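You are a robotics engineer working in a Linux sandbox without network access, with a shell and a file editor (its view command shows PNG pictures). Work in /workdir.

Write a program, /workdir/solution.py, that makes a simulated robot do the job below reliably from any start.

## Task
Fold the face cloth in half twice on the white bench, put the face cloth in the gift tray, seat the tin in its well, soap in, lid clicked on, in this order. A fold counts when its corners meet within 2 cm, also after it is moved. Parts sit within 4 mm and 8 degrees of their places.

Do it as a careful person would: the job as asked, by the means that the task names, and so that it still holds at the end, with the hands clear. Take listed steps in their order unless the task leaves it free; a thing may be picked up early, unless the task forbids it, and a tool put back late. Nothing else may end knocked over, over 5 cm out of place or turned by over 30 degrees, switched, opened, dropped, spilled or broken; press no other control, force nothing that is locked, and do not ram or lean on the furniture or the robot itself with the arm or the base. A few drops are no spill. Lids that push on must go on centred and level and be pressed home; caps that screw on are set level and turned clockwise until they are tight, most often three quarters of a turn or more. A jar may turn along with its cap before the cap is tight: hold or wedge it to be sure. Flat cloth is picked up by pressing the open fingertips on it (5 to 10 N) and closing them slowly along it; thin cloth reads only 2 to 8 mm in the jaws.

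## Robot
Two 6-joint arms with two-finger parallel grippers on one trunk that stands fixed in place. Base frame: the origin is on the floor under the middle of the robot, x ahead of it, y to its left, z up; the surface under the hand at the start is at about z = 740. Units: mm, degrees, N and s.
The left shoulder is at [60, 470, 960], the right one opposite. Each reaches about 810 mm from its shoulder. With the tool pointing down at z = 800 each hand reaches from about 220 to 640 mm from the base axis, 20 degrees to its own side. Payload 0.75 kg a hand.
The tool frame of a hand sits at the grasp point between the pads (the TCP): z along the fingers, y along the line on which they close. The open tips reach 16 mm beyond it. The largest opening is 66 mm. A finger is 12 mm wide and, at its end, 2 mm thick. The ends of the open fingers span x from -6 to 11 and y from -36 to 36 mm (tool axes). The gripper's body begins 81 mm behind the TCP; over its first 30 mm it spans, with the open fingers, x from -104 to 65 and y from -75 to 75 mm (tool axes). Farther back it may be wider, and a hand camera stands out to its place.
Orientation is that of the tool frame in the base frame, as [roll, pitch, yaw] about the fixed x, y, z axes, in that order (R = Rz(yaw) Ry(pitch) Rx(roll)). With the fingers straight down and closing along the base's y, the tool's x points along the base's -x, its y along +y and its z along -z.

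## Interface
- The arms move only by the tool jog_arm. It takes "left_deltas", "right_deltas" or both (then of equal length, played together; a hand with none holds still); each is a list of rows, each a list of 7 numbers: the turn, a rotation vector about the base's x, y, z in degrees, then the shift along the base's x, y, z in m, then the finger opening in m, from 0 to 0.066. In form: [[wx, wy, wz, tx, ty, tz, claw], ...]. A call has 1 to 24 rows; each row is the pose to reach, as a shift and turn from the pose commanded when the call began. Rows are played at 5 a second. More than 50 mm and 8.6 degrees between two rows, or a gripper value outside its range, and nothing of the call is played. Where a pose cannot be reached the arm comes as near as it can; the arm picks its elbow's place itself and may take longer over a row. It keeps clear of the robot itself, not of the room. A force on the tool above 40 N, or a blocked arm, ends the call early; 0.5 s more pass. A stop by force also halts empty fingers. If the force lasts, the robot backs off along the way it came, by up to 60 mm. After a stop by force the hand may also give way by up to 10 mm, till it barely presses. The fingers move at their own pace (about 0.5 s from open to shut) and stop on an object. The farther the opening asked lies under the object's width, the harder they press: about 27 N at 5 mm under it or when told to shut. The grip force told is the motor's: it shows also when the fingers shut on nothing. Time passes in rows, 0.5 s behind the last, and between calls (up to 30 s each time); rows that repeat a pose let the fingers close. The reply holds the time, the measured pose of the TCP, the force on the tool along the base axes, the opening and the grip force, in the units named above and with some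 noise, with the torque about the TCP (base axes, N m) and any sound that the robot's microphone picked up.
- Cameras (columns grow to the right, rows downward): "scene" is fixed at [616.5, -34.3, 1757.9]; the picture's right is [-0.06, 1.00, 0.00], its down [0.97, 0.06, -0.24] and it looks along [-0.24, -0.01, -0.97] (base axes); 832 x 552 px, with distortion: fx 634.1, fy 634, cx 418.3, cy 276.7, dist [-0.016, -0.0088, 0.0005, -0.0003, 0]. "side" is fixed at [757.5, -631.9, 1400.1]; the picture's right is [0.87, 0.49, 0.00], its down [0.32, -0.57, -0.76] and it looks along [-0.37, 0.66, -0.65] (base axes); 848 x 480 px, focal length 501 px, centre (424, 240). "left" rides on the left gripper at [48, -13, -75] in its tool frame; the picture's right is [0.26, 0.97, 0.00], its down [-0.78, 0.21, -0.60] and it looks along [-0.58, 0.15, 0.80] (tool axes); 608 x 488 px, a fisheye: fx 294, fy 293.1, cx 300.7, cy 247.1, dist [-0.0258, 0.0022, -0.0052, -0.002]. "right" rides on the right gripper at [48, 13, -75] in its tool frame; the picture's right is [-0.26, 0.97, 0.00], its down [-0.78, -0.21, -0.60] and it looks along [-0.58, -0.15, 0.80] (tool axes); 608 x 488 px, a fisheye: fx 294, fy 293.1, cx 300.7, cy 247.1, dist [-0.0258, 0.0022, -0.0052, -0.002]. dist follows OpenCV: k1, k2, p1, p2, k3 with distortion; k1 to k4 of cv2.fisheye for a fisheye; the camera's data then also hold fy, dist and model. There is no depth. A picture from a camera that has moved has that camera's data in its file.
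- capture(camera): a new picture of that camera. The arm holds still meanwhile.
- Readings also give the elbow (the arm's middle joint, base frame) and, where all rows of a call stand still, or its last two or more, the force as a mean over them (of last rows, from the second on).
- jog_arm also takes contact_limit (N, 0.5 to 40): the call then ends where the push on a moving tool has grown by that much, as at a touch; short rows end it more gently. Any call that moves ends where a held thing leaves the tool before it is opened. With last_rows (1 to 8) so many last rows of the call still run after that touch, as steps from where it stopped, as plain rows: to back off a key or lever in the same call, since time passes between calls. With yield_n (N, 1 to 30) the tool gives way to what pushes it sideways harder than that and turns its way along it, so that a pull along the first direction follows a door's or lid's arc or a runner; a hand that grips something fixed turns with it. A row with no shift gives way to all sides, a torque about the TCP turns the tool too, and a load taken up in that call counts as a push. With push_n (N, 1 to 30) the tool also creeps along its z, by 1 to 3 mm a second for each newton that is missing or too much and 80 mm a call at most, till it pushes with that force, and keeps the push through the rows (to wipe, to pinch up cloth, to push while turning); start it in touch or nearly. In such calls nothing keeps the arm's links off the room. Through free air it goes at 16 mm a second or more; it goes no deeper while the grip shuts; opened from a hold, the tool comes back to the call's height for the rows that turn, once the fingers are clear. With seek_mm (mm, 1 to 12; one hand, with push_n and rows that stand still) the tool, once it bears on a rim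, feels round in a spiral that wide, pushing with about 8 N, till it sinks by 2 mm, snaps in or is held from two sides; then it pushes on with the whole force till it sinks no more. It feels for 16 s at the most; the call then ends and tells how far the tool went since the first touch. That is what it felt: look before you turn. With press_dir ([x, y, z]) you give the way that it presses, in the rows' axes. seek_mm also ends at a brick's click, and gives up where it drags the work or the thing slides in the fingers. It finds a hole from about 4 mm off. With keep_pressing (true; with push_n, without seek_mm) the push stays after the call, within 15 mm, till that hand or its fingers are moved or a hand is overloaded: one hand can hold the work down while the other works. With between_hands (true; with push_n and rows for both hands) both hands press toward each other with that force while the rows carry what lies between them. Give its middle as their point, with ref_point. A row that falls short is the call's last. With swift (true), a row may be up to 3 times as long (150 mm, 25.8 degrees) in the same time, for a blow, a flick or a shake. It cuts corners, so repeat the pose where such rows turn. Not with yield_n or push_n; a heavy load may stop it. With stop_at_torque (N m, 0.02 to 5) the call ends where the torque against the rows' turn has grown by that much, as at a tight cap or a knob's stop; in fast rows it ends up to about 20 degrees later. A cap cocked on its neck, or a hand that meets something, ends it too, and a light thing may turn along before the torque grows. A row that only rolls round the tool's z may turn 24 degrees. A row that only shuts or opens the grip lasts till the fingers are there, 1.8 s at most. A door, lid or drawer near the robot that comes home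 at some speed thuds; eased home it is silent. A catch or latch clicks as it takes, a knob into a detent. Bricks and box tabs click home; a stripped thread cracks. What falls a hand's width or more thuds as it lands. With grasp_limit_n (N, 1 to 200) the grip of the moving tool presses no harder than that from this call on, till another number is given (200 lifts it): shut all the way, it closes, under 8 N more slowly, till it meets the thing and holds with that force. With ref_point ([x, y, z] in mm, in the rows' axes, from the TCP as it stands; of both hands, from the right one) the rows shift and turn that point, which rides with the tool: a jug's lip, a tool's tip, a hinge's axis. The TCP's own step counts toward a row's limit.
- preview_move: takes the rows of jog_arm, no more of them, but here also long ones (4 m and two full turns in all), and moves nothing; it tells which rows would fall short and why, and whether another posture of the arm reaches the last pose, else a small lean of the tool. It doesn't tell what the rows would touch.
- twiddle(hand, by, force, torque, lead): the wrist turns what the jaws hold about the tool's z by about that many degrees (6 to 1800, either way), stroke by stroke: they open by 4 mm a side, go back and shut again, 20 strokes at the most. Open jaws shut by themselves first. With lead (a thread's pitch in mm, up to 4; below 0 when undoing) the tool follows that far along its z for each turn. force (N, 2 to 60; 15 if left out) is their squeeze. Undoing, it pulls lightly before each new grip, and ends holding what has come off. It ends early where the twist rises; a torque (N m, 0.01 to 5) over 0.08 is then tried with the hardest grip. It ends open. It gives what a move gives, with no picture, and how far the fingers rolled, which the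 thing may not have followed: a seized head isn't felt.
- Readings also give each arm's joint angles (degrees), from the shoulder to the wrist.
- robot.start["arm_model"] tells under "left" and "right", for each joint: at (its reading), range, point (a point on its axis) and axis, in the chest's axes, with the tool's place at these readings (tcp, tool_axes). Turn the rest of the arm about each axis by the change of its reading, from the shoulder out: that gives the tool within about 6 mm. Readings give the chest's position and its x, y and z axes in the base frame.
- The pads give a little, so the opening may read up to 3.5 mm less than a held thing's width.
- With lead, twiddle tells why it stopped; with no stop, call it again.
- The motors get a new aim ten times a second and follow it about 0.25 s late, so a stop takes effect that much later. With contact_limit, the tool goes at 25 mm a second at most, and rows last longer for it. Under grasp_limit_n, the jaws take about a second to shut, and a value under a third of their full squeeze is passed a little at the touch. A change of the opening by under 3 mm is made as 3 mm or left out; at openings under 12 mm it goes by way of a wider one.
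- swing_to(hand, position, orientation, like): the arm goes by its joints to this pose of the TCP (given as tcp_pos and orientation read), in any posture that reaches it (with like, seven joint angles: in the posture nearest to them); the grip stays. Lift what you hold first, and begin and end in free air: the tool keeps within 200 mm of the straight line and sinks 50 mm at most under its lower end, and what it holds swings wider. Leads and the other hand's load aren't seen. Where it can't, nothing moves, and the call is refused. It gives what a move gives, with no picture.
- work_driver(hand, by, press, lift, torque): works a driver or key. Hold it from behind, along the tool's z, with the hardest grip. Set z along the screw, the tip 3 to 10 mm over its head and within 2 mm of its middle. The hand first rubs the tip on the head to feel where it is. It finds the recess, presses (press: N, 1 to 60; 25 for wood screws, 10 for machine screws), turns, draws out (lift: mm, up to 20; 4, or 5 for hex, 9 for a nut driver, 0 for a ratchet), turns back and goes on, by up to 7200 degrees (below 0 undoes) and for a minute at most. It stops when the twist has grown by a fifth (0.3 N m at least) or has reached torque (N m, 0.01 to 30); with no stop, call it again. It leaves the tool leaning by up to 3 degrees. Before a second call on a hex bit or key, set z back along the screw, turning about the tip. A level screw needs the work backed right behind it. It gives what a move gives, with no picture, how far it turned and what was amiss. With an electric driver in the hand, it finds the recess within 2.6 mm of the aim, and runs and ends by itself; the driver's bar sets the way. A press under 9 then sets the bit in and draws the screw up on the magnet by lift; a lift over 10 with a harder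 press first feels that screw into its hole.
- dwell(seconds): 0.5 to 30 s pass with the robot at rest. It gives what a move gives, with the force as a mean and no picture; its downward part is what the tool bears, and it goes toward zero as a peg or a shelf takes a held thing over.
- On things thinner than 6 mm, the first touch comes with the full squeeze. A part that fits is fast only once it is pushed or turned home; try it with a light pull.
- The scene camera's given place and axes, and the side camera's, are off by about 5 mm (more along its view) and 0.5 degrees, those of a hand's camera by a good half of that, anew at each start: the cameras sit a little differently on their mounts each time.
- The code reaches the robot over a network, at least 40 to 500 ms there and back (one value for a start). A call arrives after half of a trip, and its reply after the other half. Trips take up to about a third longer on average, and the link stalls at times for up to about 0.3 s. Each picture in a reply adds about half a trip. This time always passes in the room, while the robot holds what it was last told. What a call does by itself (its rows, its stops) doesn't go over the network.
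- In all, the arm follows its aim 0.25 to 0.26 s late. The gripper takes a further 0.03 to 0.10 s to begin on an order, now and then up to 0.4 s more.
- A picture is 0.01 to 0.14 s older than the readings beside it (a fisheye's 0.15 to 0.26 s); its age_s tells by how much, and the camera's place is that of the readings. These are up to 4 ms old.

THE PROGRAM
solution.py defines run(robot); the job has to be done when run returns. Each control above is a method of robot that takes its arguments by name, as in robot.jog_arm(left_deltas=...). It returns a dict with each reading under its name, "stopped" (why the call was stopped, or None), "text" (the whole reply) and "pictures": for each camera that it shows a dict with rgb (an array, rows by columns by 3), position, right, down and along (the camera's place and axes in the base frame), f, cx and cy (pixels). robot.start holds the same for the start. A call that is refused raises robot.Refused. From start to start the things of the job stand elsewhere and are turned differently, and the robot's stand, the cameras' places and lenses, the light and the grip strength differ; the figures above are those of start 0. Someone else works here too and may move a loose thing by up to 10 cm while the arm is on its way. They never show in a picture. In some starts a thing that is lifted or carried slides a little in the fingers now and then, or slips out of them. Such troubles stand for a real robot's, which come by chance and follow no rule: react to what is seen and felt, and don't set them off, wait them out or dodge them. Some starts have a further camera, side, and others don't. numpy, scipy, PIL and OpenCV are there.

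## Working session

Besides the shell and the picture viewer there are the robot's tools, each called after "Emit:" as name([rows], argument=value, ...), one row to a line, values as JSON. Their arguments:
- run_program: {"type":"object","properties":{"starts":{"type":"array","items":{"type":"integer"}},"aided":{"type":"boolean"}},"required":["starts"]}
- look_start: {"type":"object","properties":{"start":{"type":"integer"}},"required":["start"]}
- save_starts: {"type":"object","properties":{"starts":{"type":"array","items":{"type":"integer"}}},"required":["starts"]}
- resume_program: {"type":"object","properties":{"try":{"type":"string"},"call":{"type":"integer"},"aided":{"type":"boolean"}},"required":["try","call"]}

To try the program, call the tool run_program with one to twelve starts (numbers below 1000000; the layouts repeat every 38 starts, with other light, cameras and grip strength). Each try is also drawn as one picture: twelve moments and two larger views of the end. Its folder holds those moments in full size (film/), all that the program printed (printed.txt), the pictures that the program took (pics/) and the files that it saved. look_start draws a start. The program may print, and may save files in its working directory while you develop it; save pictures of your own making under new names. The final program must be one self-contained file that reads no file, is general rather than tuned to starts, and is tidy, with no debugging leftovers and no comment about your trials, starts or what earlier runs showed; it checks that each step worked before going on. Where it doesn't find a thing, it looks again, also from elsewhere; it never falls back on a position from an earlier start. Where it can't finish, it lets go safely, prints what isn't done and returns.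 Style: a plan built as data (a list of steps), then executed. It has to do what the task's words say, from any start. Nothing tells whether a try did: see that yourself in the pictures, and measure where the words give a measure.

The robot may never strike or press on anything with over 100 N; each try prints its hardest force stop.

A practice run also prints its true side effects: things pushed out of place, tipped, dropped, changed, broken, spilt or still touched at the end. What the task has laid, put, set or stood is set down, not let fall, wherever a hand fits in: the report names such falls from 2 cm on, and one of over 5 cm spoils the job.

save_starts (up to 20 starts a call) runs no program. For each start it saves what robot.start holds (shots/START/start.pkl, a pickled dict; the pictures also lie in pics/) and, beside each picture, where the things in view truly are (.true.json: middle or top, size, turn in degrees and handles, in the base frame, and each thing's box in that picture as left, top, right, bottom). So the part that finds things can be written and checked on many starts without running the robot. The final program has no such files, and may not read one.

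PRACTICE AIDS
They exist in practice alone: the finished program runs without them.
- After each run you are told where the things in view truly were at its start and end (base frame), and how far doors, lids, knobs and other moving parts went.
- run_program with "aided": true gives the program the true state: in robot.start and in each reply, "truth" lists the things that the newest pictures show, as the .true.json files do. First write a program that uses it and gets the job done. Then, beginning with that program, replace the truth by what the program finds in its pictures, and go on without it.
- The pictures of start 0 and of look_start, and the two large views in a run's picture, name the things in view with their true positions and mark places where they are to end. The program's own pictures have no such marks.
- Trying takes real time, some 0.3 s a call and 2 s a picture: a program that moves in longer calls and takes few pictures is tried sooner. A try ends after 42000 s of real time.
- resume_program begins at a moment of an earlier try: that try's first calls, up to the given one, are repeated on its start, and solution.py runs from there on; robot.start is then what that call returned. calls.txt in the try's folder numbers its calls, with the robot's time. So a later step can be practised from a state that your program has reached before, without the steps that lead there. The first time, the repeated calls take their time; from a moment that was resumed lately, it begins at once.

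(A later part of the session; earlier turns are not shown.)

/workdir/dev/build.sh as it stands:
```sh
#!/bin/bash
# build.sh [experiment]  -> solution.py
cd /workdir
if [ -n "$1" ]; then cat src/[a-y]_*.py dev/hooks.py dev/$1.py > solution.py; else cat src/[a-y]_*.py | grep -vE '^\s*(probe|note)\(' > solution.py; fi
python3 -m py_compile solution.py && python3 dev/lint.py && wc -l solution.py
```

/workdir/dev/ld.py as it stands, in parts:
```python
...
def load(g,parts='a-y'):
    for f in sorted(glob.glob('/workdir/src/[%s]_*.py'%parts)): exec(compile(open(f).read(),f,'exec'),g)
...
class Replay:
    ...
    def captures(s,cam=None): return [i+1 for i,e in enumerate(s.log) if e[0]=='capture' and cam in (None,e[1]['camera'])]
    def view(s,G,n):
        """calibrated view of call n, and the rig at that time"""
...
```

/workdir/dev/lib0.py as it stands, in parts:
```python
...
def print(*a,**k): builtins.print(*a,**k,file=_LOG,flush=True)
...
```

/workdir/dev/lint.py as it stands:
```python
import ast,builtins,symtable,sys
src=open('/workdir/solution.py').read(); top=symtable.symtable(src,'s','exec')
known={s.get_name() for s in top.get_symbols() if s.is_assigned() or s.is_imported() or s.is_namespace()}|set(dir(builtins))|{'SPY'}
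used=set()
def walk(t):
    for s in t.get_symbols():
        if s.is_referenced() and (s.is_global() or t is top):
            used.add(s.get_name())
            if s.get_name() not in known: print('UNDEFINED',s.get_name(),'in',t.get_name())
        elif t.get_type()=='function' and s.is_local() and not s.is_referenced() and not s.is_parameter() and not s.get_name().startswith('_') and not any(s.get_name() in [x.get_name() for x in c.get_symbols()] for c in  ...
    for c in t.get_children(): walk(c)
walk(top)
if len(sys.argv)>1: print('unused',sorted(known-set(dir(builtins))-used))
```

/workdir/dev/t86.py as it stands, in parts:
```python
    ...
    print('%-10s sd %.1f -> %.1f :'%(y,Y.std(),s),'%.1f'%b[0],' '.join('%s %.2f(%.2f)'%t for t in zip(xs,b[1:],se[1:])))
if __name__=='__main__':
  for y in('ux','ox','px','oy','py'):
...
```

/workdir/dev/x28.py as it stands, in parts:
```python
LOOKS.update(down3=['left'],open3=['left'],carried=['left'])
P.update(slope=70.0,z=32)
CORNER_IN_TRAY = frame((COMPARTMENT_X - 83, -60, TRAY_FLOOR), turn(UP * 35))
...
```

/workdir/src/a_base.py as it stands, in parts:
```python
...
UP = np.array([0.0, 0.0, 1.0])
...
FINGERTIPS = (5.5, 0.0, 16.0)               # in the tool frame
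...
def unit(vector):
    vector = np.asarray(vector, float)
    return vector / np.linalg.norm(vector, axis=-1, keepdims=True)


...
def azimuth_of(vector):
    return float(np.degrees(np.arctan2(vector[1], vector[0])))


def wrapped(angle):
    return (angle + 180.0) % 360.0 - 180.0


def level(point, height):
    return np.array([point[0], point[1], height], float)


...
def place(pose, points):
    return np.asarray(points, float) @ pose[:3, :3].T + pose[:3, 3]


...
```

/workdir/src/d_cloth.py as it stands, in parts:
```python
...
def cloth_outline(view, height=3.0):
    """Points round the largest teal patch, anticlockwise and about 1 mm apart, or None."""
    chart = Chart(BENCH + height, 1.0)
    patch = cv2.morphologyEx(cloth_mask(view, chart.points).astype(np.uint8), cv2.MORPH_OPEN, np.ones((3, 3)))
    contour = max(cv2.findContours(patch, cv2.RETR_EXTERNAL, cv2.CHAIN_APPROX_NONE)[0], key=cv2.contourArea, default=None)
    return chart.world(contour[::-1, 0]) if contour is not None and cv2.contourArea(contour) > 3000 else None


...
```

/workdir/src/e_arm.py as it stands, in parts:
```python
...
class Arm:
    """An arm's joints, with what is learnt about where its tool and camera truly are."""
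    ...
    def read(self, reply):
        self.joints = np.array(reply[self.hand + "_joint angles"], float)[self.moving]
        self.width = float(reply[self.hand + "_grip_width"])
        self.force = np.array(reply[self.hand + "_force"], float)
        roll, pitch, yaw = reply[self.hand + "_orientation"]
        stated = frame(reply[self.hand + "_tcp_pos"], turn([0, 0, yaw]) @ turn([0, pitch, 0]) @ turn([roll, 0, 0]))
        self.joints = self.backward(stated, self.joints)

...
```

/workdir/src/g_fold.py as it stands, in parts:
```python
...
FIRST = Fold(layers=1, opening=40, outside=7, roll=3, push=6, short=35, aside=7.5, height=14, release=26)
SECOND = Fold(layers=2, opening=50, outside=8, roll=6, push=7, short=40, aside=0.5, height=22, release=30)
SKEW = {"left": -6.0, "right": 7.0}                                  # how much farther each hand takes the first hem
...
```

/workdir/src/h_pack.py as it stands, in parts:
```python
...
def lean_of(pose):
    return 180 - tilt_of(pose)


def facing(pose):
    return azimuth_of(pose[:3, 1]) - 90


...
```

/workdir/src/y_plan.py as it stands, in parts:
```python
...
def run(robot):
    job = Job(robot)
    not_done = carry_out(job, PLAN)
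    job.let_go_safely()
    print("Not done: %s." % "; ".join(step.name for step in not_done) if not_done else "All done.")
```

```bash
cd /workdir; cat > dev/t104.py <<'E'
# cache outlines and poses for the fold-2 regression
from ld import *
load(globals())
from multiprocessing import Pool
def one(run):
    R=Replay(run.split('/')[1]); d=R.d; pr=d['extra']['probe']; g={}
    for p in pr: g.setdefault(p[0],p)
    if 'fold2' not in g: return None
    def outline(n,h):
        n=[c for c in R.captures('scene') if c<=n][-1]; v,rig=R.view(globals(),n); return cloth_outline(v,h)
    arm=Arm('right',R.start); arm.offsets,arm.shift=d['cal']['right'][:2]
    n=g['lift2'][1]; k=n-2
    while 'push_n' not in d['log'][k][1]: k-=1
    arm.read(d['log'][k][2]); after=arm.pose; arm.read(d['log'][k-1][2]); before=arm.pose
    return dict(run=run[5:8],start=run[-4:],o1=outline(g['fold1'][1],6.),o2=outline(g['fold2'][1],10.),f=g['fold1'][2],est=g['fold1'][5],before=before,after=after,down=g['down2'][8]['right'],cd=g['down2'][2],e=g['fold2'][2],aims=[p[5] for p in pr if p[0]=='aim2'],w=g['down2'][4]['right'])
if __name__=='__main__':
    runs=[x for r in sys.argv[1:] for x in sorted(glob.glob('runs/%s_*'%r))]
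    with Pool(6) as p: out=[o for o in p.map(one,runs) if o]
    pickle.dump(out,open('/tmp/f2o.pkl','wb')); print(len(out))
E
time python3 dev/t104.py 046 047 048 049 050 051
cat > dev/t105.py <<'E'
from ld import *
load(globals())
D=pickle.load(open('/tmp/f2o.pkl','rb')); rows=[]
for d in D:
    est=d['est']; ac=unit(level(est[3]-est[2],0)); ah=np.cross(ac,UP); K=np.array([-ac,ah]); T=lambda p:(np.asarray(p)-est[3])@K.T
    o=T(d['o1']); f=T(d['f']); e=T(d['e']); tip=lambda P:T(place(P,FINGERTIPS)); tb,ta,td=tip(d['before']),tip(d['after']),tip(d['down'])
    def edge(x0,x1,far):
        m=(o[:,0]>x0)&(o[:,0]<x1)&((o[:,1]>-75)==far); return o[m,1].mean()
    L=o[:,0].max()
    def side(y0,y1,right):
        m=(o[:,1]>y0)&(o[:,1]<y1)&((o[:,0]>150)==right); return o[m,0].mean()
    yaw=lambda P:wrapped(facing(P)-azimuth_of(ah))
    r=dict(run=int(d['run']),centre=((e[1]+e[2])-(e[0]+e[3]))[1]/2,c2=(e[2]-e[3])[1],cx=((e[1]+e[2])-(e[0]+e[3]))[0]/2,
      travel=td[1]-ta[1],drift=ta[1]-tb[1],tdy=td[1],tby=tb[1],nearL=edge(15,70,False),nearM=edge(110,190,False),nearR=edge(L-70,L-15,False),farL=edge(15,70,True),farM=edge(110,190,True),farR=edge(L-70,L-15,True),
      mL=(f[0]+f[3])[1]/2,mR=(f[1]+f[2])[1]/2,yawa=yaw(d['after']),yawd=yaw(d['down']),goal=T(d['aims'][-1][0])[1],goalx=T(d['aims'][-1][0])[0],L=L,w=d['w'],
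      lN=side(-140,-100,False),lF=side(-50,-10,False),lM=side(-95,-55,False),rN=side(-140,-100,True),rF=side(-50,-10,True),rM=side(-95,-55,True),tdx=td[0],tax=ta[0],tbx=tb[0],tdz=place(d['down'],FINGERTIPS)[2],
      c12x=(f[1]-f[2])[0],c03x=(f[0]-f[3])[0],c12y=(f[1]-f[2])[1],c03y=(f[0]-f[3])[1],lean=lean_of(d['after']),leand=lean_of(d['down']))
    rows.append(r)
V={k:np.array([r[k] for r in rows]) for k in rows[0]}; pickle.dump(V,open('/tmp/f2v.pkl','wb'))
def fit(y,names):
    X=np.c_[np.ones(len(rows)),np.array([eval(n,{},V) for n in names]).T]; Y=eval(y,{},V); b=np.linalg.lstsq(X,Y,rcond=None)[0]; H=X@np.linalg.pinv(X); loo=(Y-X@b)/(1-np.diag(H))
    print(y,'=',' '.join('%+.2f*(%s)'%(c,n) for c,n in zip(b[1:],names)),'%+.1f'%b[0],'| loo sd %.2f'%loo.std())
if __name__=='__main__':
    print('within-run sd',{k:round(np.concatenate([V[k][V['run']==r]-V[k][V['run']==r].mean() for r in set(V['run'])]).std(),1) for k in V})
    fit('centre',['travel']); fit('centre',['travel','mR-mL']); fit('centre',['travel','drift','mR-mL']); fit('centre',['travel','drift','nearR-nearL']); fit('centre',['travel','drift','nearR-nearL','farR-farL'])
    fit('centre',['travel','drift','nearR-nearL','farR-farL','goal']); fit('centre',['travel','drift','nearR-nearL','farR-farL','yawd-yawa']); fit('centre',['travel','drift','nearR-nearL','farR-farL','yawa'])
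    for n in 'L w lF-lN rF-rN tdx tdz lean leand c12x c03x tby'.split(): fit('centre',['travel','drift','nearR-nearL','farR-farL',n])
E
python3 dev/t105.py
```

```text
72
within-run sd {'run': np.float64(0.0), 'centre': np.float64(3.6), 'c2': np.float64(4.6), 'cx': np.float64(3.2), 'travel': np.float64(2.7), 'drift': np.float64(0.6), 'tdy': np.float64(3.1), 'tby': np.float64(1.5), 'nearL': np.float64(2.3), 'nearM': np.float64(2.0), 'nearR': np.float64(1.8), 'farL': np.float64(2.4), 'farM': np.float64(2.4), 'farR': np.float64(1.9), 'mL': np.float64(2.1), 'mR': np.float64(2.9), 'yawa': np.float64(0.4), 'yawd': np.float64(0.2), 'goal': np.float64(1.9), 'goalx': np.float64(4.0), 'L': np.float64(2.8), 'w': np.float64(0.3), 'lN': np.float64(20.9), 'lF': np.float64(2.0), 'lM': np.float64(2.7), 'rN': np.float64(15.1), 'rF': np.float64(3.5), 'rM': np.float64(3.2), 'tdx': np.float64(5.8), 'tax': np.float64(3.4), 'tbx': np.float64(3.3), 'tdz': np.float64(0.9), 'c12x': np.float64(3.2), 'c03x': np.float64(3.4), 'c12y': np.float64(2.9), 'c03y': np.float64(3.1), 'lean': np.float64(0.2), 'leand': np.float64(0.1)}
centre = +0.75*(travel) -6.3 | loo sd 4.02
centre = +0.94*(travel) +0.94*(mR-mL) -6.4 | loo sd 2.82
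centre = +0.95*(travel) +0.15*(drift) +0.94*(mR-mL) -6.5 | loo sd 2.85
centre = +0.87*(travel) -0.23*(drift) +1.09*(nearR-nearL) +0.0 | loo sd 3.10
centre = +0.83*(travel) -0.36*(drift) +0.47*(nearR-nearL) +0.62*(farR-farL) -1.1 | loo sd 3.02
centre = +0.82*(travel) -0.34*(drift) +0.48*(nearR-nearL) +0.62*(farR-farL) +0.07*(goal) -1.3 | loo sd 3.07
centre = +0.82*(travel) -0.39*(drift) +0.46*(nearR-nearL) +0.65*(farR-farL) +0.66*(yawd-yawa) -0.8 | loo sd 3.05
centre = +0.83*(travel) -0.37*(drift) +0.46*(nearR-nearL) +0.62*(farR-farL) -0.12*(yawa) -1.0 | loo sd 3.07
centre = +0.90*(travel) -0.36*(drift) +0.46*(nearR-nearL) +0.65*(farR-farL) -0.26*(L) +79.0 | loo sd 2.97
centre = +0.83*(travel) -0.37*(drift) +0.47*(nearR-nearL) +0.62*(farR-farL) -0.24*(w) +0.4 | loo sd 3.08
centre = +0.85*(travel) -0.37*(drift) +0.44*(nearR-nearL) +0.64*(farR-farL) +0.01*(lF-lN) -1.1 | loo sd 3.06
centre = +0.80*(travel) -0.35*(drift) +0.48*(nearR-nearL) +0.58*(farR-farL) +0.01*(rF-rN) -1.1 | loo sd 3.05
centre = +0.94*(travel) -0.37*(drift) +0.34*(nearR-nearL) +0.68*(farR-farL) -0.16*(tdx) +8.9 | loo sd 2.90
centre = +0.84*(travel) -0.20*(drift) +0.51*(nearR-nearL) +0.60*(farR-farL) -0.52*(tdz) +393.4 | loo sd 3.01
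centre = +0.87*(travel) -0.09*(drift) +0.50*(nearR-nearL) +0.58*(farR-farL) -4.40*(lean) +27.7 | loo sd 2.95
centre = +0.83*(travel) -0.35*(drift) +0.47*(nearR-nearL) +0.62*(farR-farL) +0.20*(leand) -1.1 | loo sd 3.06
centre = +0.89*(travel) -0.24*(drift) +0.44*(nearR-nearL) +0.60*(farR-farL) +0.15*(c12x) -0.2 | loo sd 3.03
centre = +0.96*(travel) -0.30*(drift) +0.31*(nearR-nearL) +0.63*(farR-farL) +0.33*(c03x) -0.1 | loo sd 2.86
centre = +0.83*(travel) -0.38*(drift) +0.53*(nearR-nearL) +0.70*(farR-farL) -0.30*(tby) -22.8 | loo sd 2.99
real	0m38.997s
user	1m4.360s
sys	0m9.987s
```

```bash
cd /workdir; python3 dev/t97.py 046,047,048,049,050,051 051 1 x 2>&1 | tail -12
```

```text
folds  -5.7  -3.3  -8.3 -11.6   2.7 -11.8
folds  -6.5  -1.3  -3.5   1.2   6.1  -1.5
sd      3.0   2.8   3.6   4.1   4.7   4.6
delta  -4.1   6.1  -1.0   5.9  -1.1   9.9 sd   1.8   4.0   2.9   4.4   2.7   4.6
now after>20 28.8%  before>20 2.4%
w 0.3 hem x, c0 y, c1 y, top x, top y   0.4  -2.3   2.1  -4.9  -6.3 after>20 7.2%  before>20 1.4%
w 1 hem x, c0 y, c1 y, top x, top y   0.2  -1.6   1.7  -4.8  -5.2 after>20 7.4%  before>20 1.0%
as is                          0.2  -1.8   1.8  -4.9  -5.6 after>20 7.3%  before>20 1.2% either 8.0%
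carry noise x0.6               0.1  -0.7   1.8  -4.9  -4.9 after>20 2.6%  before>20 0.9% either 3.1%
carry mean x0.6               -0.5  -0.0   1.0  -5.3  -2.7 after>20 5.1%  before>20 0.5% either 5.3%
fold2 noise x0.65              0.3  -2.2   1.4  -5.0  -5.7 after>20 3.5%  before>20 0.2% either 3.5%
hem slack 8                    0.4  -2.3   1.7  -4.8  -5.8 after>20 2.1%  before>20 0.8% either 2.7%
```

```bash
cd /workdir; sed -i 's/short=40, aside=0.5,/short=37, aside=0.0,/' src/g_fold.py; sed -e "s/P.update(slope=70.0,z=32)/P.update(slope=86.0,z=44)/" -e "/P\['z'\]=42 if/d" dev/x28.py > dev/x29.py; dev/build.sh x29; SL=86 timeout 550 python3 dev/m13.py 2>&1 | tail -15 | cut -c1-600
```

```text
1848 solution.py
0:425,22  1:425,-42  2:425,50  3:425,22  4:426,50  5:474,50  6:430,6  7:436,-18  8:436,14  9:425,50  10:432,6  11:426,10  12:425,50  13:425,50  14:474,86  15:425,50  16:426,22  17:425,-38  18:488,50  19:426,-2  20:425,34  21:425,50  22:434,50  23:430,14  24:428,30  25:425,6  26:425,50  27:425,10  28:436,50  29:428,-6  30:425,50  31:425,50  32:436,50  33:425,50  34:425,10  35:478,34  36:434,14  37:440,-58  
```

Emit:
run_program(starts=[2280,2281,2282,2283,2287,2288,2290,2297,2298,2300,2301,2317], aided=true)

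```text
start 2280: the program ran to its end; ended at 175 s after 83 calls; force stops 0; side effects: none; picture: runs/052_start2280/film.png
truly, at the start (base frame, mm): face cloth middle [528.0, -172.0, 743.0], its own corners [[333.0, -66.0, 743.0], [420.0, -355.0, 743.0], [712.0, -274.0, 743.0], [626.0, 15.0, 743.0]], 100% lying open; white bench top [680.0, 190.0, 740.0], turned -90.0 degrees; gift tray top [572.0, 247.0, 745.0], turned -95.0 degrees; gift tray middle [569.0, 210.0, 754.0], turned -95.0 degrees; soap tin middle [330.0, 313.0, 760.0], turned -129.0 degrees; round soap middle [366.0, 205.0, 758.0], turned 90.0 degrees; soap tin lid middle [318.0, 130.0, 752.0], turned -172.0 degrees; tin board middle [366.0, 205.0, 743.0], turned -90.0 degrees; folded yellow t-shirt middle [504.0, 556.0, 775.0], turned -89.0 degrees; folded yellow t-shirt middle [521.0, 561.0, 755.0], turned -91.0 degrees; shirt board middle [510.0, 560.0, 743.0], turned -90.0 degrees
truly, at the end (base frame, mm): face cloth middle [579.0, 248.0, 759.0], its own corners [[519.0, 333.0, 754.0], [522.0, 329.0, 760.0], [533.0, 324.0, 769.0], [523.0, 327.0, 748.0]], 27% lying open; white bench top [680.0, 190.0, 740.0], turned -90.0 degrees; gift tray top [572.0, 247.0, 745.0], turned -95.0 degrees; gift tray middle [569.0, 210.0, 754.0], turned -95.0 degrees; soap tin middle [330.0, 313.0, 760.0], turned -129.0 degrees; round soap middle [366.0, 205.0, 758.0], turned 90.0 degrees; soap tin lid middle [318.0, 130.0, 752.0], turned -172.0 degrees; folded yellow t-shirt middle [504.0, 556.0, 775.0], turned -89.0 degrees; folded yellow t-shirt middle [521.0, 561.0, 755.0], turned -91.0 degrees; shirt board middle [510.0, 560.0, 743.0], turned -90.0 degrees; tin board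 middle [366.0, 205.0, 743.0], turned -90.0 degrees
f15 c16

start 2281: the program ran to its end; ended at 176 s after 86 calls; force stops 0; side effects: none; picture: runs/052_start2281/film.png
truly, at the start (base frame, mm): face cloth middle [504.0, -229.0, 743.0], its own corners [[309.0, -124.0, 743.0], [396.0, -413.0, 743.0], [689.0, -330.0, 743.0], [601.0, -41.0, 743.0]], 100% lying open; white bench top [630.0, 140.0, 740.0], turned -90.0 degrees; gift tray top [532.0, 207.0, 745.0], turned -90.0 degrees; gift tray middle [532.0, 169.0, 754.0], turned -90.0 degrees; soap tin middle [289.0, 269.0, 760.0], turned 101.0 degrees; round soap middle [316.0, 155.0, 758.0], turned 90.0 degrees; soap tin lid middle [293.0, 33.0, 752.0], turned 10.0 degrees; tin board middle [316.0, 155.0, 743.0], turned -90.0 degrees; folded yellow t-shirt middle [454.0, 506.0, 775.0], turned -89.0 degrees; folded yellow t-shirt middle [471.0, 511.0, 755.0], turned -91.0 degrees; shirt board middle [460.0, 510.0, 743.0], turned -90.0 degrees
truly, at the end (base frame, mm): face cloth middle [533.0, 207.0, 758.0], its own corners [[462.0, 290.0, 753.0], [464.0, 276.0, 759.0], [472.0, 276.0, 769.0], [472.0, 290.0, 748.0]], 28% lying open; white bench top [630.0, 140.0, 740.0], turned -90.0 degrees; gift tray top [532.0, 207.0, 745.0], turned -90.0 degrees; gift tray middle [532.0, 169.0, 754.0], turned -90.0 degrees; soap tin middle [289.0, 269.0, 760.0], turned 101.0 degrees; round soap middle [316.0, 155.0, 758.0], turned 90.0 degrees; soap tin lid middle [293.0, 33.0, 752.0], turned 10.0 degrees; folded yellow t-shirt middle [454.0, 506.0, 775.0], turned -89.0 degrees; folded yellow t-shirt middle [471.0, 511.0, 755.0], turned -91.0 degrees; shirt board middle [460.0,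 510.0, 743.0], turned -90.0 degrees; tin board middle [316.0, 155.0, 743.0], turned -90.0 degrees
f10 c17

start 2282: the program ran to its end; ended at 148 s after 82 calls; force stops 0; side effects: none; picture: runs/052_start2282/film.png
truly, at the start (base frame, mm): face cloth middle [535.0, -55.0, 743.0], its own corners [[354.0, 73.0, 743.0], [406.0, -224.0, 743.0], [706.0, -178.0, 743.0], [654.0, 119.0, 743.0]], 100% lying open; white bench top [680.0, 290.0, 740.0], turned -90.0 degrees; gift tray top [560.0, 337.0, 745.0], turned -95.0 degrees; gift tray middle [557.0, 300.0, 754.0], turned -95.0 degrees; soap tin middle [366.0, 395.0, 760.0], turned 90.0 degrees; round soap middle [366.0, 305.0, 758.0], turned 90.0 degrees; soap tin lid middle [340.0, 192.0, 752.0], turned 126.0 degrees; tin board middle [366.0, 305.0, 743.0], turned -90.0 degrees; folded yellow t-shirt middle [503.0, 656.0, 775.0], turned -89.0 degrees; folded yellow t-shirt middle [520.0, 661.0, 755.0], turned -91.0 degrees; shirt board middle [510.0, 660.0, 743.0], turned -90.0 degrees
truly, at the end (base frame, mm): face cloth middle [562.0, 336.0, 758.0], its own corners [[508.0, 424.0, 753.0], [510.0, 421.0, 761.0], [522.0, 417.0, 767.0], [512.0, 420.0, 748.0]], 28% lying open; white bench top [680.0, 290.0, 740.0], turned -90.0 degrees; gift tray top [560.0, 337.0, 745.0], turned -95.0 degrees; gift tray middle [557.0, 300.0, 754.0], turned -95.0 degrees; soap tin middle [366.0, 395.0, 760.0], turned 90.0 degrees; round soap middle [366.0, 305.0, 758.0], turned 90.0 degrees; soap tin lid middle [340.0, 192.0, 752.0], turned 126.0 degrees; tin board middle [366.0, 305.0, 743.0], turned -90.0 degrees; folded yellow t-shirt middle [503.0, 656.0, 775.0], turned -89.0 degrees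; folded yellow t-shirt middle [520.0, 661.0, 755.0], turned -91.0 degrees; shirt board middle [510.0, 660.0, 743.0], turned -90.0 degrees
f13 c15

start 2283: the program ran to its end; ended at 155 s after 81 calls; force stops 0; side effects: none; picture: runs/052_start2283/film.png
truly, at the start (base frame, mm): face cloth middle [547.0, -192.0, 743.0], its own corners [[358.0, -77.0, 743.0], [430.0, -370.0, 743.0], [726.0, -303.0, 743.0], [654.0, -10.0, 743.0]], 100% lying open; white bench top [680.0, 190.0, 740.0], turned -90.0 degrees; gift tray top [585.0, 233.0, 745.0], turned -105.0 degrees; gift tray middle [576.0, 197.0, 754.0], turned -105.0 degrees; soap tin middle [311.0, 336.0, 758.0], turned 29.0 degrees; round soap middle [366.0, 205.0, 758.0], turned 90.0 degrees; soap tin lid middle [332.0, 109.0, 752.0], turned -157.0 degrees; tin board middle [366.0, 205.0, 743.0], turned -90.0 degrees; folded yellow t-shirt middle [504.0, 556.0, 775.0], turned -89.0 degrees; folded yellow t-shirt middle [521.0, 561.0, 755.0], turned -91.0 degrees; shirt board middle [510.0, 560.0, 743.0], turned -90.0 degrees
truly, at the end (base frame, mm): face cloth middle [590.0, 230.0, 760.0], its own corners [[533.0, 317.0, 753.0], [535.0, 311.0, 760.0], [547.0, 310.0, 768.0], [536.0, 308.0, 748.0]], 26% lying open; white bench top [680.0, 190.0, 740.0], turned -90.0 degrees; gift tray top [585.0, 233.0, 745.0], turned -105.0 degrees; gift tray middle [576.0, 197.0, 754.0], turned -105.0 degrees; soap tin middle [311.0, 336.0, 758.0], turned 29.0 degrees; round soap middle [366.0, 205.0, 758.0], turned 90.0 degrees; soap tin lid middle [332.0, 109.0, 752.0], turned -157.0 degrees; folded yellow t-shirt middle [504.0, 556.0, 775.0], turned -89.0 degrees; folded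 yellow t-shirt middle [521.0, 561.0, 755.0], turned -91.0 degrees; shirt board middle [510.0, 560.0, 743.0], turned -90.0 degrees; tin board middle [366.0, 205.0, 743.0], turned -90.0 degrees
f13 c15

start 2287: the program ran to its end; ended at 180 s after 95 calls; force stops 0; side effects: none; picture: runs/052_start2287/film.png
truly, at the start (base frame, mm): face cloth middle [561.0, -174.0, 743.0], its own corners [[403.0, -19.0, 743.0], [406.0, -321.0, 743.0], [710.0, -323.0, 743.0], [706.0, -21.0, 743.0]], 100% lying open; white bench top [680.0, 190.0, 740.0], turned -90.0 degrees; gift tray top [570.0, 228.0, 745.0], turned -99.0 degrees; gift tray middle [564.0, 191.0, 754.0], turned -99.0 degrees; soap tin middle [363.0, 274.0, 760.0], turned 89.0 degrees; round soap middle [361.0, 184.0, 758.0], turned 89.0 degrees; soap tin lid middle [316.0, 55.0, 750.0], turned -169.0 degrees; tin board middle [361.0, 184.0, 743.0], turned -91.0 degrees; folded yellow t-shirt middle [503.0, 556.0, 775.0], turned -89.0 degrees; folded yellow t-shirt middle [520.0, 561.0, 755.0], turned -91.0 degrees; shirt board middle [510.0, 560.0, 743.0], turned -90.0 degrees
truly, at the end (base frame, mm): face cloth middle [584.0, 226.0, 760.0], its own corners [[514.0, 302.0, 751.0], [524.0, 299.0, 759.0], [530.0, 298.0, 770.0], [533.0, 304.0, 748.0]], 27% lying open; white bench top [680.0, 190.0, 740.0], turned -90.0 degrees; gift tray top [570.0, 228.0, 745.0], turned -99.0 degrees; gift tray middle [564.0, 191.0, 754.0], turned -99.0 degrees; soap tin middle [363.0, 274.0, 760.0], turned 89.0 degrees; round soap middle [361.0, 184.0, 758.0], turned 89.0 degrees; soap tin lid middle [316.0, 55.0, 750.0], turned -169.0 degrees; folded yellow t-shirt middle [503.0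, 556.0, 775.0], turned -89.0 degrees; folded yellow t-shirt middle [520.0, 561.0, 755.0], turned -91.0 degrees; shirt board middle [510.0, 560.0, 743.0], turned -90.0 degrees; tin board middle [361.0, 184.0, 743.0], turned -91.0 degrees
f13 c19

start 2288: the program ran to its end; ended at 183 s after 90 calls; force stops 0; side effects: none; picture: runs/052_start2288/film.png
truly, at the start (base frame, mm): face cloth middle [515.0, -216.0, 743.0], its own corners [[352.0, -65.0, 743.0], [365.0, -367.0, 743.0], [668.0, -360.0, 743.0], [656.0, -59.0, 743.0]], 100% lying open; white bench top [680.0, 190.0, 740.0], turned -90.0 degrees; gift tray top [564.0, 229.0, 745.0], turned -83.0 degrees; gift tray middle [569.0, 191.0, 754.0], turned -83.0 degrees; soap tin middle [286.0, 289.0, 756.0], turned -81.0 degrees; round soap middle [351.0, 195.0, 758.0], turned 90.0 degrees; soap tin lid middle [317.0, 109.0, 752.0], turned -119.0 degrees; tin board middle [351.0, 195.0, 743.0], turned -90.0 degrees; folded yellow t-shirt middle [503.0, 556.0, 775.0], turned -89.0 degrees; folded yellow t-shirt middle [520.0, 561.0, 755.0], turned -91.0 degrees
truly, at the end (base frame, mm): face cloth middle [566.0, 231.0, 759.0], its own corners [[491.0, 298.0, 764.0], [494.0, 290.0, 769.0], [505.0, 296.0, 776.0], [502.0, 306.0, 748.0]], 27% lying open; white bench top [680.0, 190.0, 740.0], turned -90.0 degrees; gift tray top [564.0, 229.0, 745.0], turned -83.0 degrees; gift tray middle [569.0, 191.0, 754.0], turned -83.0 degrees; soap tin middle [286.0, 289.0, 756.0], turned -81.0 degrees; round soap middle [351.0, 195.0, 758.0], turned 90.0 degrees; soap tin lid middle [317.0, 109.0, 752.0], turned -119.0 degrees; folded yellow t-shirt middle [503.0, 556.0, 775.0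], turned -89.0 degrees; folded yellow t-shirt middle [520.0, 561.0, 755.0], turned -91.0 degrees; shirt board middle [510.0, 560.0, 743.0], turned -90.0 degrees; tin board middle [351.0, 195.0, 743.0], turned -90.0 degrees
f13 c17

start 2290: the program ran to its end; ended at 175 s after 90 calls; force stops 0; side effects: none; picture: runs/052_start2290/film.png
truly, at the start (base frame, mm): face cloth middle [541.0, -204.0, 743.0], its own corners [[408.0, -27.0, 743.0], [366.0, -326.0, 743.0], [665.0, -374.0, 743.0], [707.0, -75.0, 743.0]], 100% lying open; white bench top [680.0, 190.0, 740.0], turned -90.0 degrees; gift tray top [573.0, 240.0, 745.0], turned -90.0 degrees; gift tray middle [573.0, 202.0, 754.0], turned -90.0 degrees; soap tin middle [324.0, 330.0, 760.0], turned 124.0 degrees; round soap middle [366.0, 205.0, 758.0], turned 90.0 degrees; soap tin lid middle [343.0, 114.0, 752.0], turned -164.0 degrees; tin board middle [366.0, 205.0, 743.0], turned -90.0 degrees
truly, at the end (base frame, mm): face cloth middle [573.0, 249.0, 758.0], its own corners [[508.0, 329.0, 753.0], [507.0, 321.0, 761.0], [519.0, 319.0, 767.0], [511.0, 326.0, 748.0]], 27% lying open; white bench top [680.0, 190.0, 740.0], turned -90.0 degrees; gift tray top [573.0, 240.0, 745.0], turned -90.0 degrees; gift tray middle [573.0, 202.0, 754.0], turned -90.0 degrees; soap tin middle [324.0, 330.0, 760.0], turned 124.0 degrees; round soap middle [366.0, 205.0, 758.0], turned 90.0 degrees; soap tin lid middle [343.0, 114.0, 752.0], turned -164.0 degrees; folded yellow t-shirt middle [504.0, 556.0, 775.0], turned -89.0 degrees; folded yellow t-shirt middle [521.0, 561.0, 755.0], turned -91.0 degrees; shirt board middle [510.0, 560.0, 743.0], turned -90.0 degrees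; tin board middle [366.0, 205.0, 743.0], turned -90.0 degrees
f16 c14

start 2297: the program ran to its end; ended at 159 s after 81 calls; force stops 0; side effects: none; picture: runs/052_start2297/film.png
truly, at the start (base frame, mm): face cloth middle [486.0, -247.0, 743.0], its own corners [[281.0, -164.0, 743.0], [400.0, -442.0, 743.0], [681.0, -328.0, 743.0], [562.0, -51.0, 743.0]], 100% lying open; white bench top [630.0, 140.0, 740.0], turned -90.0 degrees; gift tray top [530.0, 194.0, 745.0], turned -90.0 degrees; gift tray middle [530.0, 156.0, 754.0], turned -90.0 degrees; soap tin middle [291.0, 289.0, 760.0], turned -168.0 degrees; round soap middle [316.0, 155.0, 758.0], turned 90.0 degrees; soap tin lid middle [300.0, 79.0, 752.0], turned -33.0 degrees; tin board middle [316.0, 155.0, 743.0], turned -90.0 degrees; folded yellow t-shirt middle [453.0, 506.0, 775.0], turned -89.0 degrees; folded yellow t-shirt middle [470.0, 511.0, 755.0], turned -91.0 degrees; shirt board middle [460.0, 510.0, 743.0], turned -90.0 degrees
truly, at the end (base frame, mm): face cloth middle [524.0, 195.0, 757.0], its own corners [[477.0, 293.0, 752.0], [466.0, 280.0, 758.0], [480.0, 272.0, 769.0], [484.0, 285.0, 748.0]], 28% lying open; white bench top [630.0, 140.0, 740.0], turned -90.0 degrees; gift tray top [530.0, 194.0, 745.0], turned -90.0 degrees; gift tray middle [530.0, 156.0, 754.0], turned -90.0 degrees; soap tin middle [291.0, 289.0, 760.0], turned -168.0 degrees; round soap middle [316.0, 155.0, 758.0], turned 90.0 degrees; soap tin lid middle [300.0, 79.0, 752.0], turned -33.0 degrees; folded yellow t-shirt middle [453.0, 506.0, 775.0], turned -89.0 degrees; folded yellow t-shirt middle [470.0, 511.0, 755.0], turned -91.0 degrees; shirt board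 middle [460.0, 510.0, 743.0], turned -90.0 degrees; tin board middle [316.0, 155.0, 743.0], turned -90.0 degrees
f14 c21

start 2298: the program ran to its end; ended at 165 s after 88 calls; force stops 0; side effects: none; picture: runs/052_start2298/film.png
truly, at the start (base frame, mm): face cloth middle [524.0, -122.0, 743.0], its own corners [[344.0, 8.0, 743.0], [394.0, -290.0, 743.0], [694.0, -246.0, 743.0], [644.0, 52.0, 743.0]], 100% lying open; white bench top [730.0, 290.0, 740.0], turned -90.0 degrees; gift tray top [631.0, 326.0, 745.0], turned -85.0 degrees; gift tray middle [634.0, 289.0, 754.0], turned -85.0 degrees; soap tin middle [391.0, 443.0, 760.0], turned 78.0 degrees; round soap middle [410.0, 316.0, 758.0], turned 91.0 degrees; soap tin lid middle [388.0, 181.0, 751.0], turned 86.0 degrees; tin board middle [410.0, 316.0, 743.0], turned -89.0 degrees
truly, at the end (base frame, mm): face cloth middle [634.0, 330.0, 758.0], its own corners [[559.0, 407.0, 752.0], [553.0, 394.0, 756.0], [566.0, 395.0, 768.0], [573.0, 403.0, 748.0]], 27% lying open; white bench top [730.0, 290.0, 740.0], turned -90.0 degrees; gift tray top [631.0, 326.0, 745.0], turned -85.0 degrees; gift tray middle [634.0, 289.0, 754.0], turned -85.0 degrees; soap tin middle [391.0, 443.0, 760.0], turned 78.0 degrees; round soap middle [410.0, 316.0, 758.0], turned 91.0 degrees; soap tin lid middle [388.0, 181.0, 751.0], turned 86.0 degrees; tin board middle [410.0, 316.0, 743.0], turned -89.0 degrees; folded yellow t-shirt middle [553.0, 656.0, 775.0], turned -89.0 degrees; folded yellow t-shirt middle [570.0, 661.0, 755.0], turned -91.0 degrees; shirt board middle [560.0, 660.0, 743.0], turned -90.0 degrees
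f16 c21

start 2300: the program ran to its end; ended at 165 s after 86 calls; force stops 0; side effects: none; picture: runs/052_start2300/film.png
truly, at the start (base frame, mm): face cloth middle [559.0, -143.0, 743.0], its own corners [[406.0, 17.0, 743.0], [400.0, -285.0, 743.0], [703.0, -296.0, 743.0], [709.0, 5.0, 743.0]], 100% lying open; white bench top [680.0, 190.0, 740.0], turned -90.0 degrees; gift tray top [574.0, 228.0, 745.0], turned -74.0 degrees; gift tray middle [584.0, 192.0, 754.0], turned -74.0 degrees; soap tin middle [312.0, 326.0, 759.0], turned -169.0 degrees; round soap middle [355.0, 215.0, 758.0], turned 87.0 degrees; soap tin lid middle [351.0, 126.0, 752.0], turned 87.0 degrees; tin board middle [355.0, 215.0, 743.0], turned -93.0 degrees; folded yellow t-shirt middle [504.0, 556.0, 775.0], turned -89.0 degrees; folded yellow t-shirt middle [521.0, 561.0, 755.0], turned -91.0 degrees; shirt board middle [510.0, 560.0, 743.0], turned -90.0 degrees
truly, at the end (base frame, mm): face cloth middle [579.0, 235.0, 757.0], its own corners [[490.0, 293.0, 752.0], [488.0, 280.0, 756.0], [499.0, 282.0, 768.0], [500.0, 293.0, 748.0]], 28% lying open; white bench top [680.0, 190.0, 740.0], turned -90.0 degrees; gift tray top [574.0, 228.0, 745.0], turned -74.0 degrees; gift tray middle [584.0, 192.0, 754.0], turned -74.0 degrees; soap tin middle [312.0, 326.0, 759.0], turned -169.0 degrees; round soap middle [355.0, 215.0, 758.0], turned 87.0 degrees; soap tin lid middle [351.0, 126.0, 752.0], turned 87.0 degrees; folded yellow t-shirt middle [504.0, 556.0, 775.0], turned -89.0 degrees; folded yellow t-shirt middle [521.0, 561.0, 755.0], turned -91.0 degrees; shirt board middle [510.0, 560.0, 743.0], turned -90.0 degrees; tin board middle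 [355.0, 215.0, 743.0], turned -93.0 degrees
f12 c17

start 2301: the program ran to its end; ended at 188 s after 90 calls; force stops 0; side effects: none; picture: runs/052_start2301/film.png
truly, at the start (base frame, mm): face cloth middle [504.0, -21.0, 743.0], its own corners [[371.0, 157.0, 743.0], [328.0, -142.0, 743.0], [628.0, -191.0, 743.0], [671.0, 108.0, 743.0]], 100% lying open; white bench top [680.0, 340.0, 740.0], turned -90.0 degrees; gift tray top [582.0, 378.0, 745.0], turned -105.0 degrees; gift tray middle [573.0, 342.0, 754.0], turned -105.0 degrees; soap tin middle [313.0, 426.0, 759.0], turned -143.0 degrees; round soap middle [361.0, 349.0, 758.0], turned 91.0 degrees; soap tin lid middle [307.0, 266.0, 751.0], turned -110.0 degrees; tin board middle [361.0, 349.0, 743.0], turned -89.0 degrees
truly, at the end (base frame, mm): face cloth middle [585.0, 376.0, 762.0], its own corners [[530.0, 459.0, 755.0], [536.0, 454.0, 763.0], [547.0, 447.0, 777.0], [538.0, 453.0, 748.0]], 26% lying open; white bench top [680.0, 340.0, 740.0], turned -90.0 degrees; gift tray top [582.0, 378.0, 745.0], turned -105.0 degrees; gift tray middle [573.0, 342.0, 754.0], turned -105.0 degrees; soap tin middle [313.0, 426.0, 759.0], turned -143.0 degrees; round soap middle [361.0, 349.0, 758.0], turned 91.0 degrees; soap tin lid middle [307.0, 266.0, 751.0], turned -110.0 degrees; tin board middle [361.0, 349.0, 743.0], turned -89.0 degrees; folded yellow t-shirt middle [504.0, 706.0, 775.0], turned -89.0 degrees; folded yellow t-shirt middle [521.0, 711.0, 755.0], turned -91.0 degrees; shirt board middle [510.0, 710.0, 743.0], turned -90.0 degrees
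f12 c20

start 2317: the program ran to its end; ended at 150 s after 86 calls; force stops 0; side effects: none; picture: runs/052_start2317/film.png
truly, at the start (base frame, mm): face cloth middle [532.0, -252.0, 743.0], its own corners [[369.0, -102.0, 743.0], [382.0, -403.0, 743.0], [686.0, -396.0, 743.0], [672.0, -95.0, 743.0]], 100% lying open; white bench top [680.0, 140.0, 740.0], turned -90.0 degrees; gift tray top [575.0, 181.0, 745.0], turned -97.0 degrees; gift tray middle [571.0, 144.0, 754.0], turned -97.0 degrees; soap tin middle [346.0, 227.0, 760.0], turned 19.0 degrees; round soap middle [366.0, 155.0, 758.0], turned 90.0 degrees; soap tin lid middle [333.0, 16.0, 750.0], turned 111.0 degrees; tin board middle [366.0, 155.0, 743.0], turned -90.0 degrees
truly, at the end (base frame, mm): face cloth middle [578.0, 178.0, 759.0], its own corners [[522.0, 267.0, 753.0], [519.0, 258.0, 759.0], [533.0, 259.0, 767.0], [525.0, 258.0, 748.0]], 27% lying open; white bench top [680.0, 140.0, 740.0], turned -90.0 degrees; gift tray top [575.0, 181.0, 745.0], turned -97.0 degrees; gift tray middle [571.0, 144.0, 754.0], turned -97.0 degrees; soap tin middle [346.0, 227.0, 760.0], turned 19.0 degrees; round soap middle [366.0, 155.0, 758.0], turned 90.0 degrees; soap tin lid middle [333.0, 16.0, 750.0], turned 111.0 degrees; folded yellow t-shirt middle [504.0, 506.0, 775.0], turned -89.0 degrees; folded yellow t-shirt middle [521.0, 511.0, 755.0], turned -91.0 degrees; shirt board middle [510.0, 510.0, 743.0], turned -90.0 degrees; tin board middle [366.0, 155.0, 743.0], turned -90.0 degrees
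f15 c14
```

```bash
cd /workdir; ls; ls dev | head -200; cat dev/build.sh; cat dev/x29.py
```

```text
__pycache__
dev
pics
runs
shots
solution.py
src
start0
an1.py
an2.py
build.sh
camerr.py
e1.py
e2.py
e3.py
e4.py
f1.py
fing.py
fing2.py
g_fold_014.py
g_fold_025.py
g_fold_026.py
g_fold_028.py
g_fold_029.py
g_fold_030.py
g_fold_032.py
g_fold_033.py
g_fold_034.py
g_fold_041.py
g_fold_045.py
g_fold_old.py
geo.py
h_pack_021.py
h_pack_034.py
hooks.py
img
kin.py
layouts.txt
ld.py
lib0.py
lint.py
m10.py
m11.py
m12.py
m13.py
m4.py
m5.py
m6.py
m7.py
m8.py
m9.py
mkstate.py
mock.py
mont.py
ov.py
pm.py
pm2.py
pm3.py
poseerr.pkl
rbuild.sh
rbuild2.sh
resume.py
resume2.py
sheet.py
states_034.pkl
t1.py
t10.py
t100.py
t101.py
t102.py
t103.py
t104.py
t105.py
t11.py
t12.py
t13.py
t14.py
t15.py
t16.py
t17.py
t18.py
t19.py
t2.py
t20.py
t21.py
t22.py
t23.py
t24.py
t25.py
t26.py
t27.py
t28.py
t29.py
t3.py
t30.py
t31.py
t32.py
t33.py
t4.py
t40.py
t41.py
t42.py
t43.py
t44.py
t45.py
t5.py
t50.py
t51.py
t52.py
t53.py
t54.py
t55.py
t56.py
t57.py
t58.py
t59.py
t6.py
t60.py
t61.py
t62.py
t63.py
t64.py
t65.py
t66.py
t67.py
t68.py
t69.py
t7.py
t70.py
t71.py
t72.py
t73.py
t74.py
t75.py
t76.py
t77.py
t78.py
t79.py
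t8.py
t80.py
t81.py
t82.py
t83.py
t84.py
t85.py
t86.py
t87.py
t88.py
t89.py
t9.py
t90.py
t91.py
t92.py
t93.py
t94.py
t95.py
t96.py
t97.py
t98.py
t99.py
tab.py
tray1.py
x1.py
x10.py
x11.py
x12.py
x13.py
x14.py
x15.py
x16.py
x17.py
x18.py
x19.py
x2.py
x20.py
x21.py
x22.py
x23.py
x24.py
x25.py
x26.py
x27.py
x28.py
x29.py
x3.py
x4.py
x5.py
x6.py
x7.py
x8.py
x9.py
zoom.py
#!/bin/bash
# build.sh [experiment]  -> solution.py
cd /workdir
if [ -n "$1" ]; then cat src/[a-y]_*.py dev/hooks.py dev/$1.py > solution.py; else cat src/[a-y]_*.py | grep -vE '^\s*(probe|note)\(' > solution.py; fi
python3 -m py_compile solution.py && python3 dev/lint.py && wc -l solution.py
LOOKS.update(down3=['left'],open3=['left'],carried=['left'])
P.update(slope=86.0,z=44)
CORNER_IN_TRAY = frame((COMPARTMENT_X - 83, -60, TRAY_FLOOR), turn(UP * 35))
def lower_tip_at(arm, corner, point, lean, opening, slope=None):
    return tilted_into_reach(arm, corner @ tool_pose(point, 90, lean, (slope or P['slope']) - 90, np.add(FINGERTIPS, (0, opening / 2, 0))))
def draping(arm, corner, lean, lift=False):
    k=(P['slope']-56)/34
    path=[(a+k*b,h) for (a,h),b in zip(DRAPE[:-2]+((26,58+(P['z']-32)/2),(9+(P['z']-32)*.4,P['z'])),(20,20,17,12,8,5))]
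    slopes=[P['slope']]*6
    if lift: path=DRAPE; slopes=[56+34*k*s for s in (1,1,.8,.4,0,0)]
    return [lower_tip_at(arm, corner, (GRIP_DEPTH, 0, height) + heading(12 if lift else 3) * inward, lean, GRIP_WIDTH, s) for (inward, height),s in zip(path,slopes)]
def lay_corner(job, corner, lean):
    rig, arm = job.rig, job.rig.left
    path = draping(arm, corner, lean)
    job.way_down = {"left": path[-1:]}
    rig.follow({"left": path[1:]}, step=15, hold=1)
    for _ in range(3):
        if arm.pose[2, 3] - path[-1][2, 3] > 2.5:
            rig.sink("left", min(arm.pose[2, 3] - path[-1][2, 3], 10))
    probe(job, "down3", corner)
    job.way_down, corner = {}, moved(corner, level(arm.pose[:3, 3] - path[-1][:3, 3], 0))
    rig.jog({"left": [[0.0] * 6 + [min(opening, OPEN) / 1000] for opening in np.linspace(13, 86, 24).tolist()]})
    probe(job, "open3", corner)
    z=P['z']-28*np.cos(np.radians(P['slope']))
    way_out = [lower_tip_at(arm, corner, (inward, 0, height), lean, OPEN) for inward, height in ((6, z+1), (-14, max(z+2,32)), (-20, 60), (-20, 120))]
    rig.follow({"left": way_out[:2]}, step=3)
    rig.follow({"left": way_out[2:]}, step=15)
    probe(job, "carried", corner)
def carry_cloth(job):
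    rig, arm = job.rig, job.rig.left
    outline = survey_cloth(job, 2)
    update_tray(job, job.scene)
    corner, overhang = open_corner(job, outline)
    probe(job, "fold2", corner)
    lean = arm.least_lean(lambda lean: [moved(scooping(corner, lean)[end], UP * 30) for end in (0, -1)])
    clamp_corner(job, outline, corner, overhang, lean)
    way_back = draping(arm, corner, lean, True)
    job.way_down = {"left": way_back[-1:]}
    rig.follow({"left": way_back[-2:-1]}, step=15, hold=1)
    probe(job, "lift3", corner)
    check_hold(job, ["left"], 6.5)
    job.way_down = {"left": way_back}
    rig.follow({"left": way_back[-3::-1]}, step=18, hold=3)
    probe(job, "hang3", corner)
    for _ in range(4):
        corner = job.tray @ CORNER_IN_TRAY
        above = draping(arm, corner, lean)[0]
        rig.follow({"left": [arm.raised_to(above[2, 3]), above]}, step=22, hold=2)
        if update_tray(job, rig.look("scene")) < 8:
            return lay_corner(job, corner, lean)
    raise Trouble("the tray does not stay in place")
PLAN[4]=Step("lay the cloth in the tray", carry_cloth, cloth_is_in_tray, 1)
def experiment(job):
    prepare(job)
    left=carry_out(job,PLAN[2:5])
    if left: print('FAILED',left[0].name)
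```

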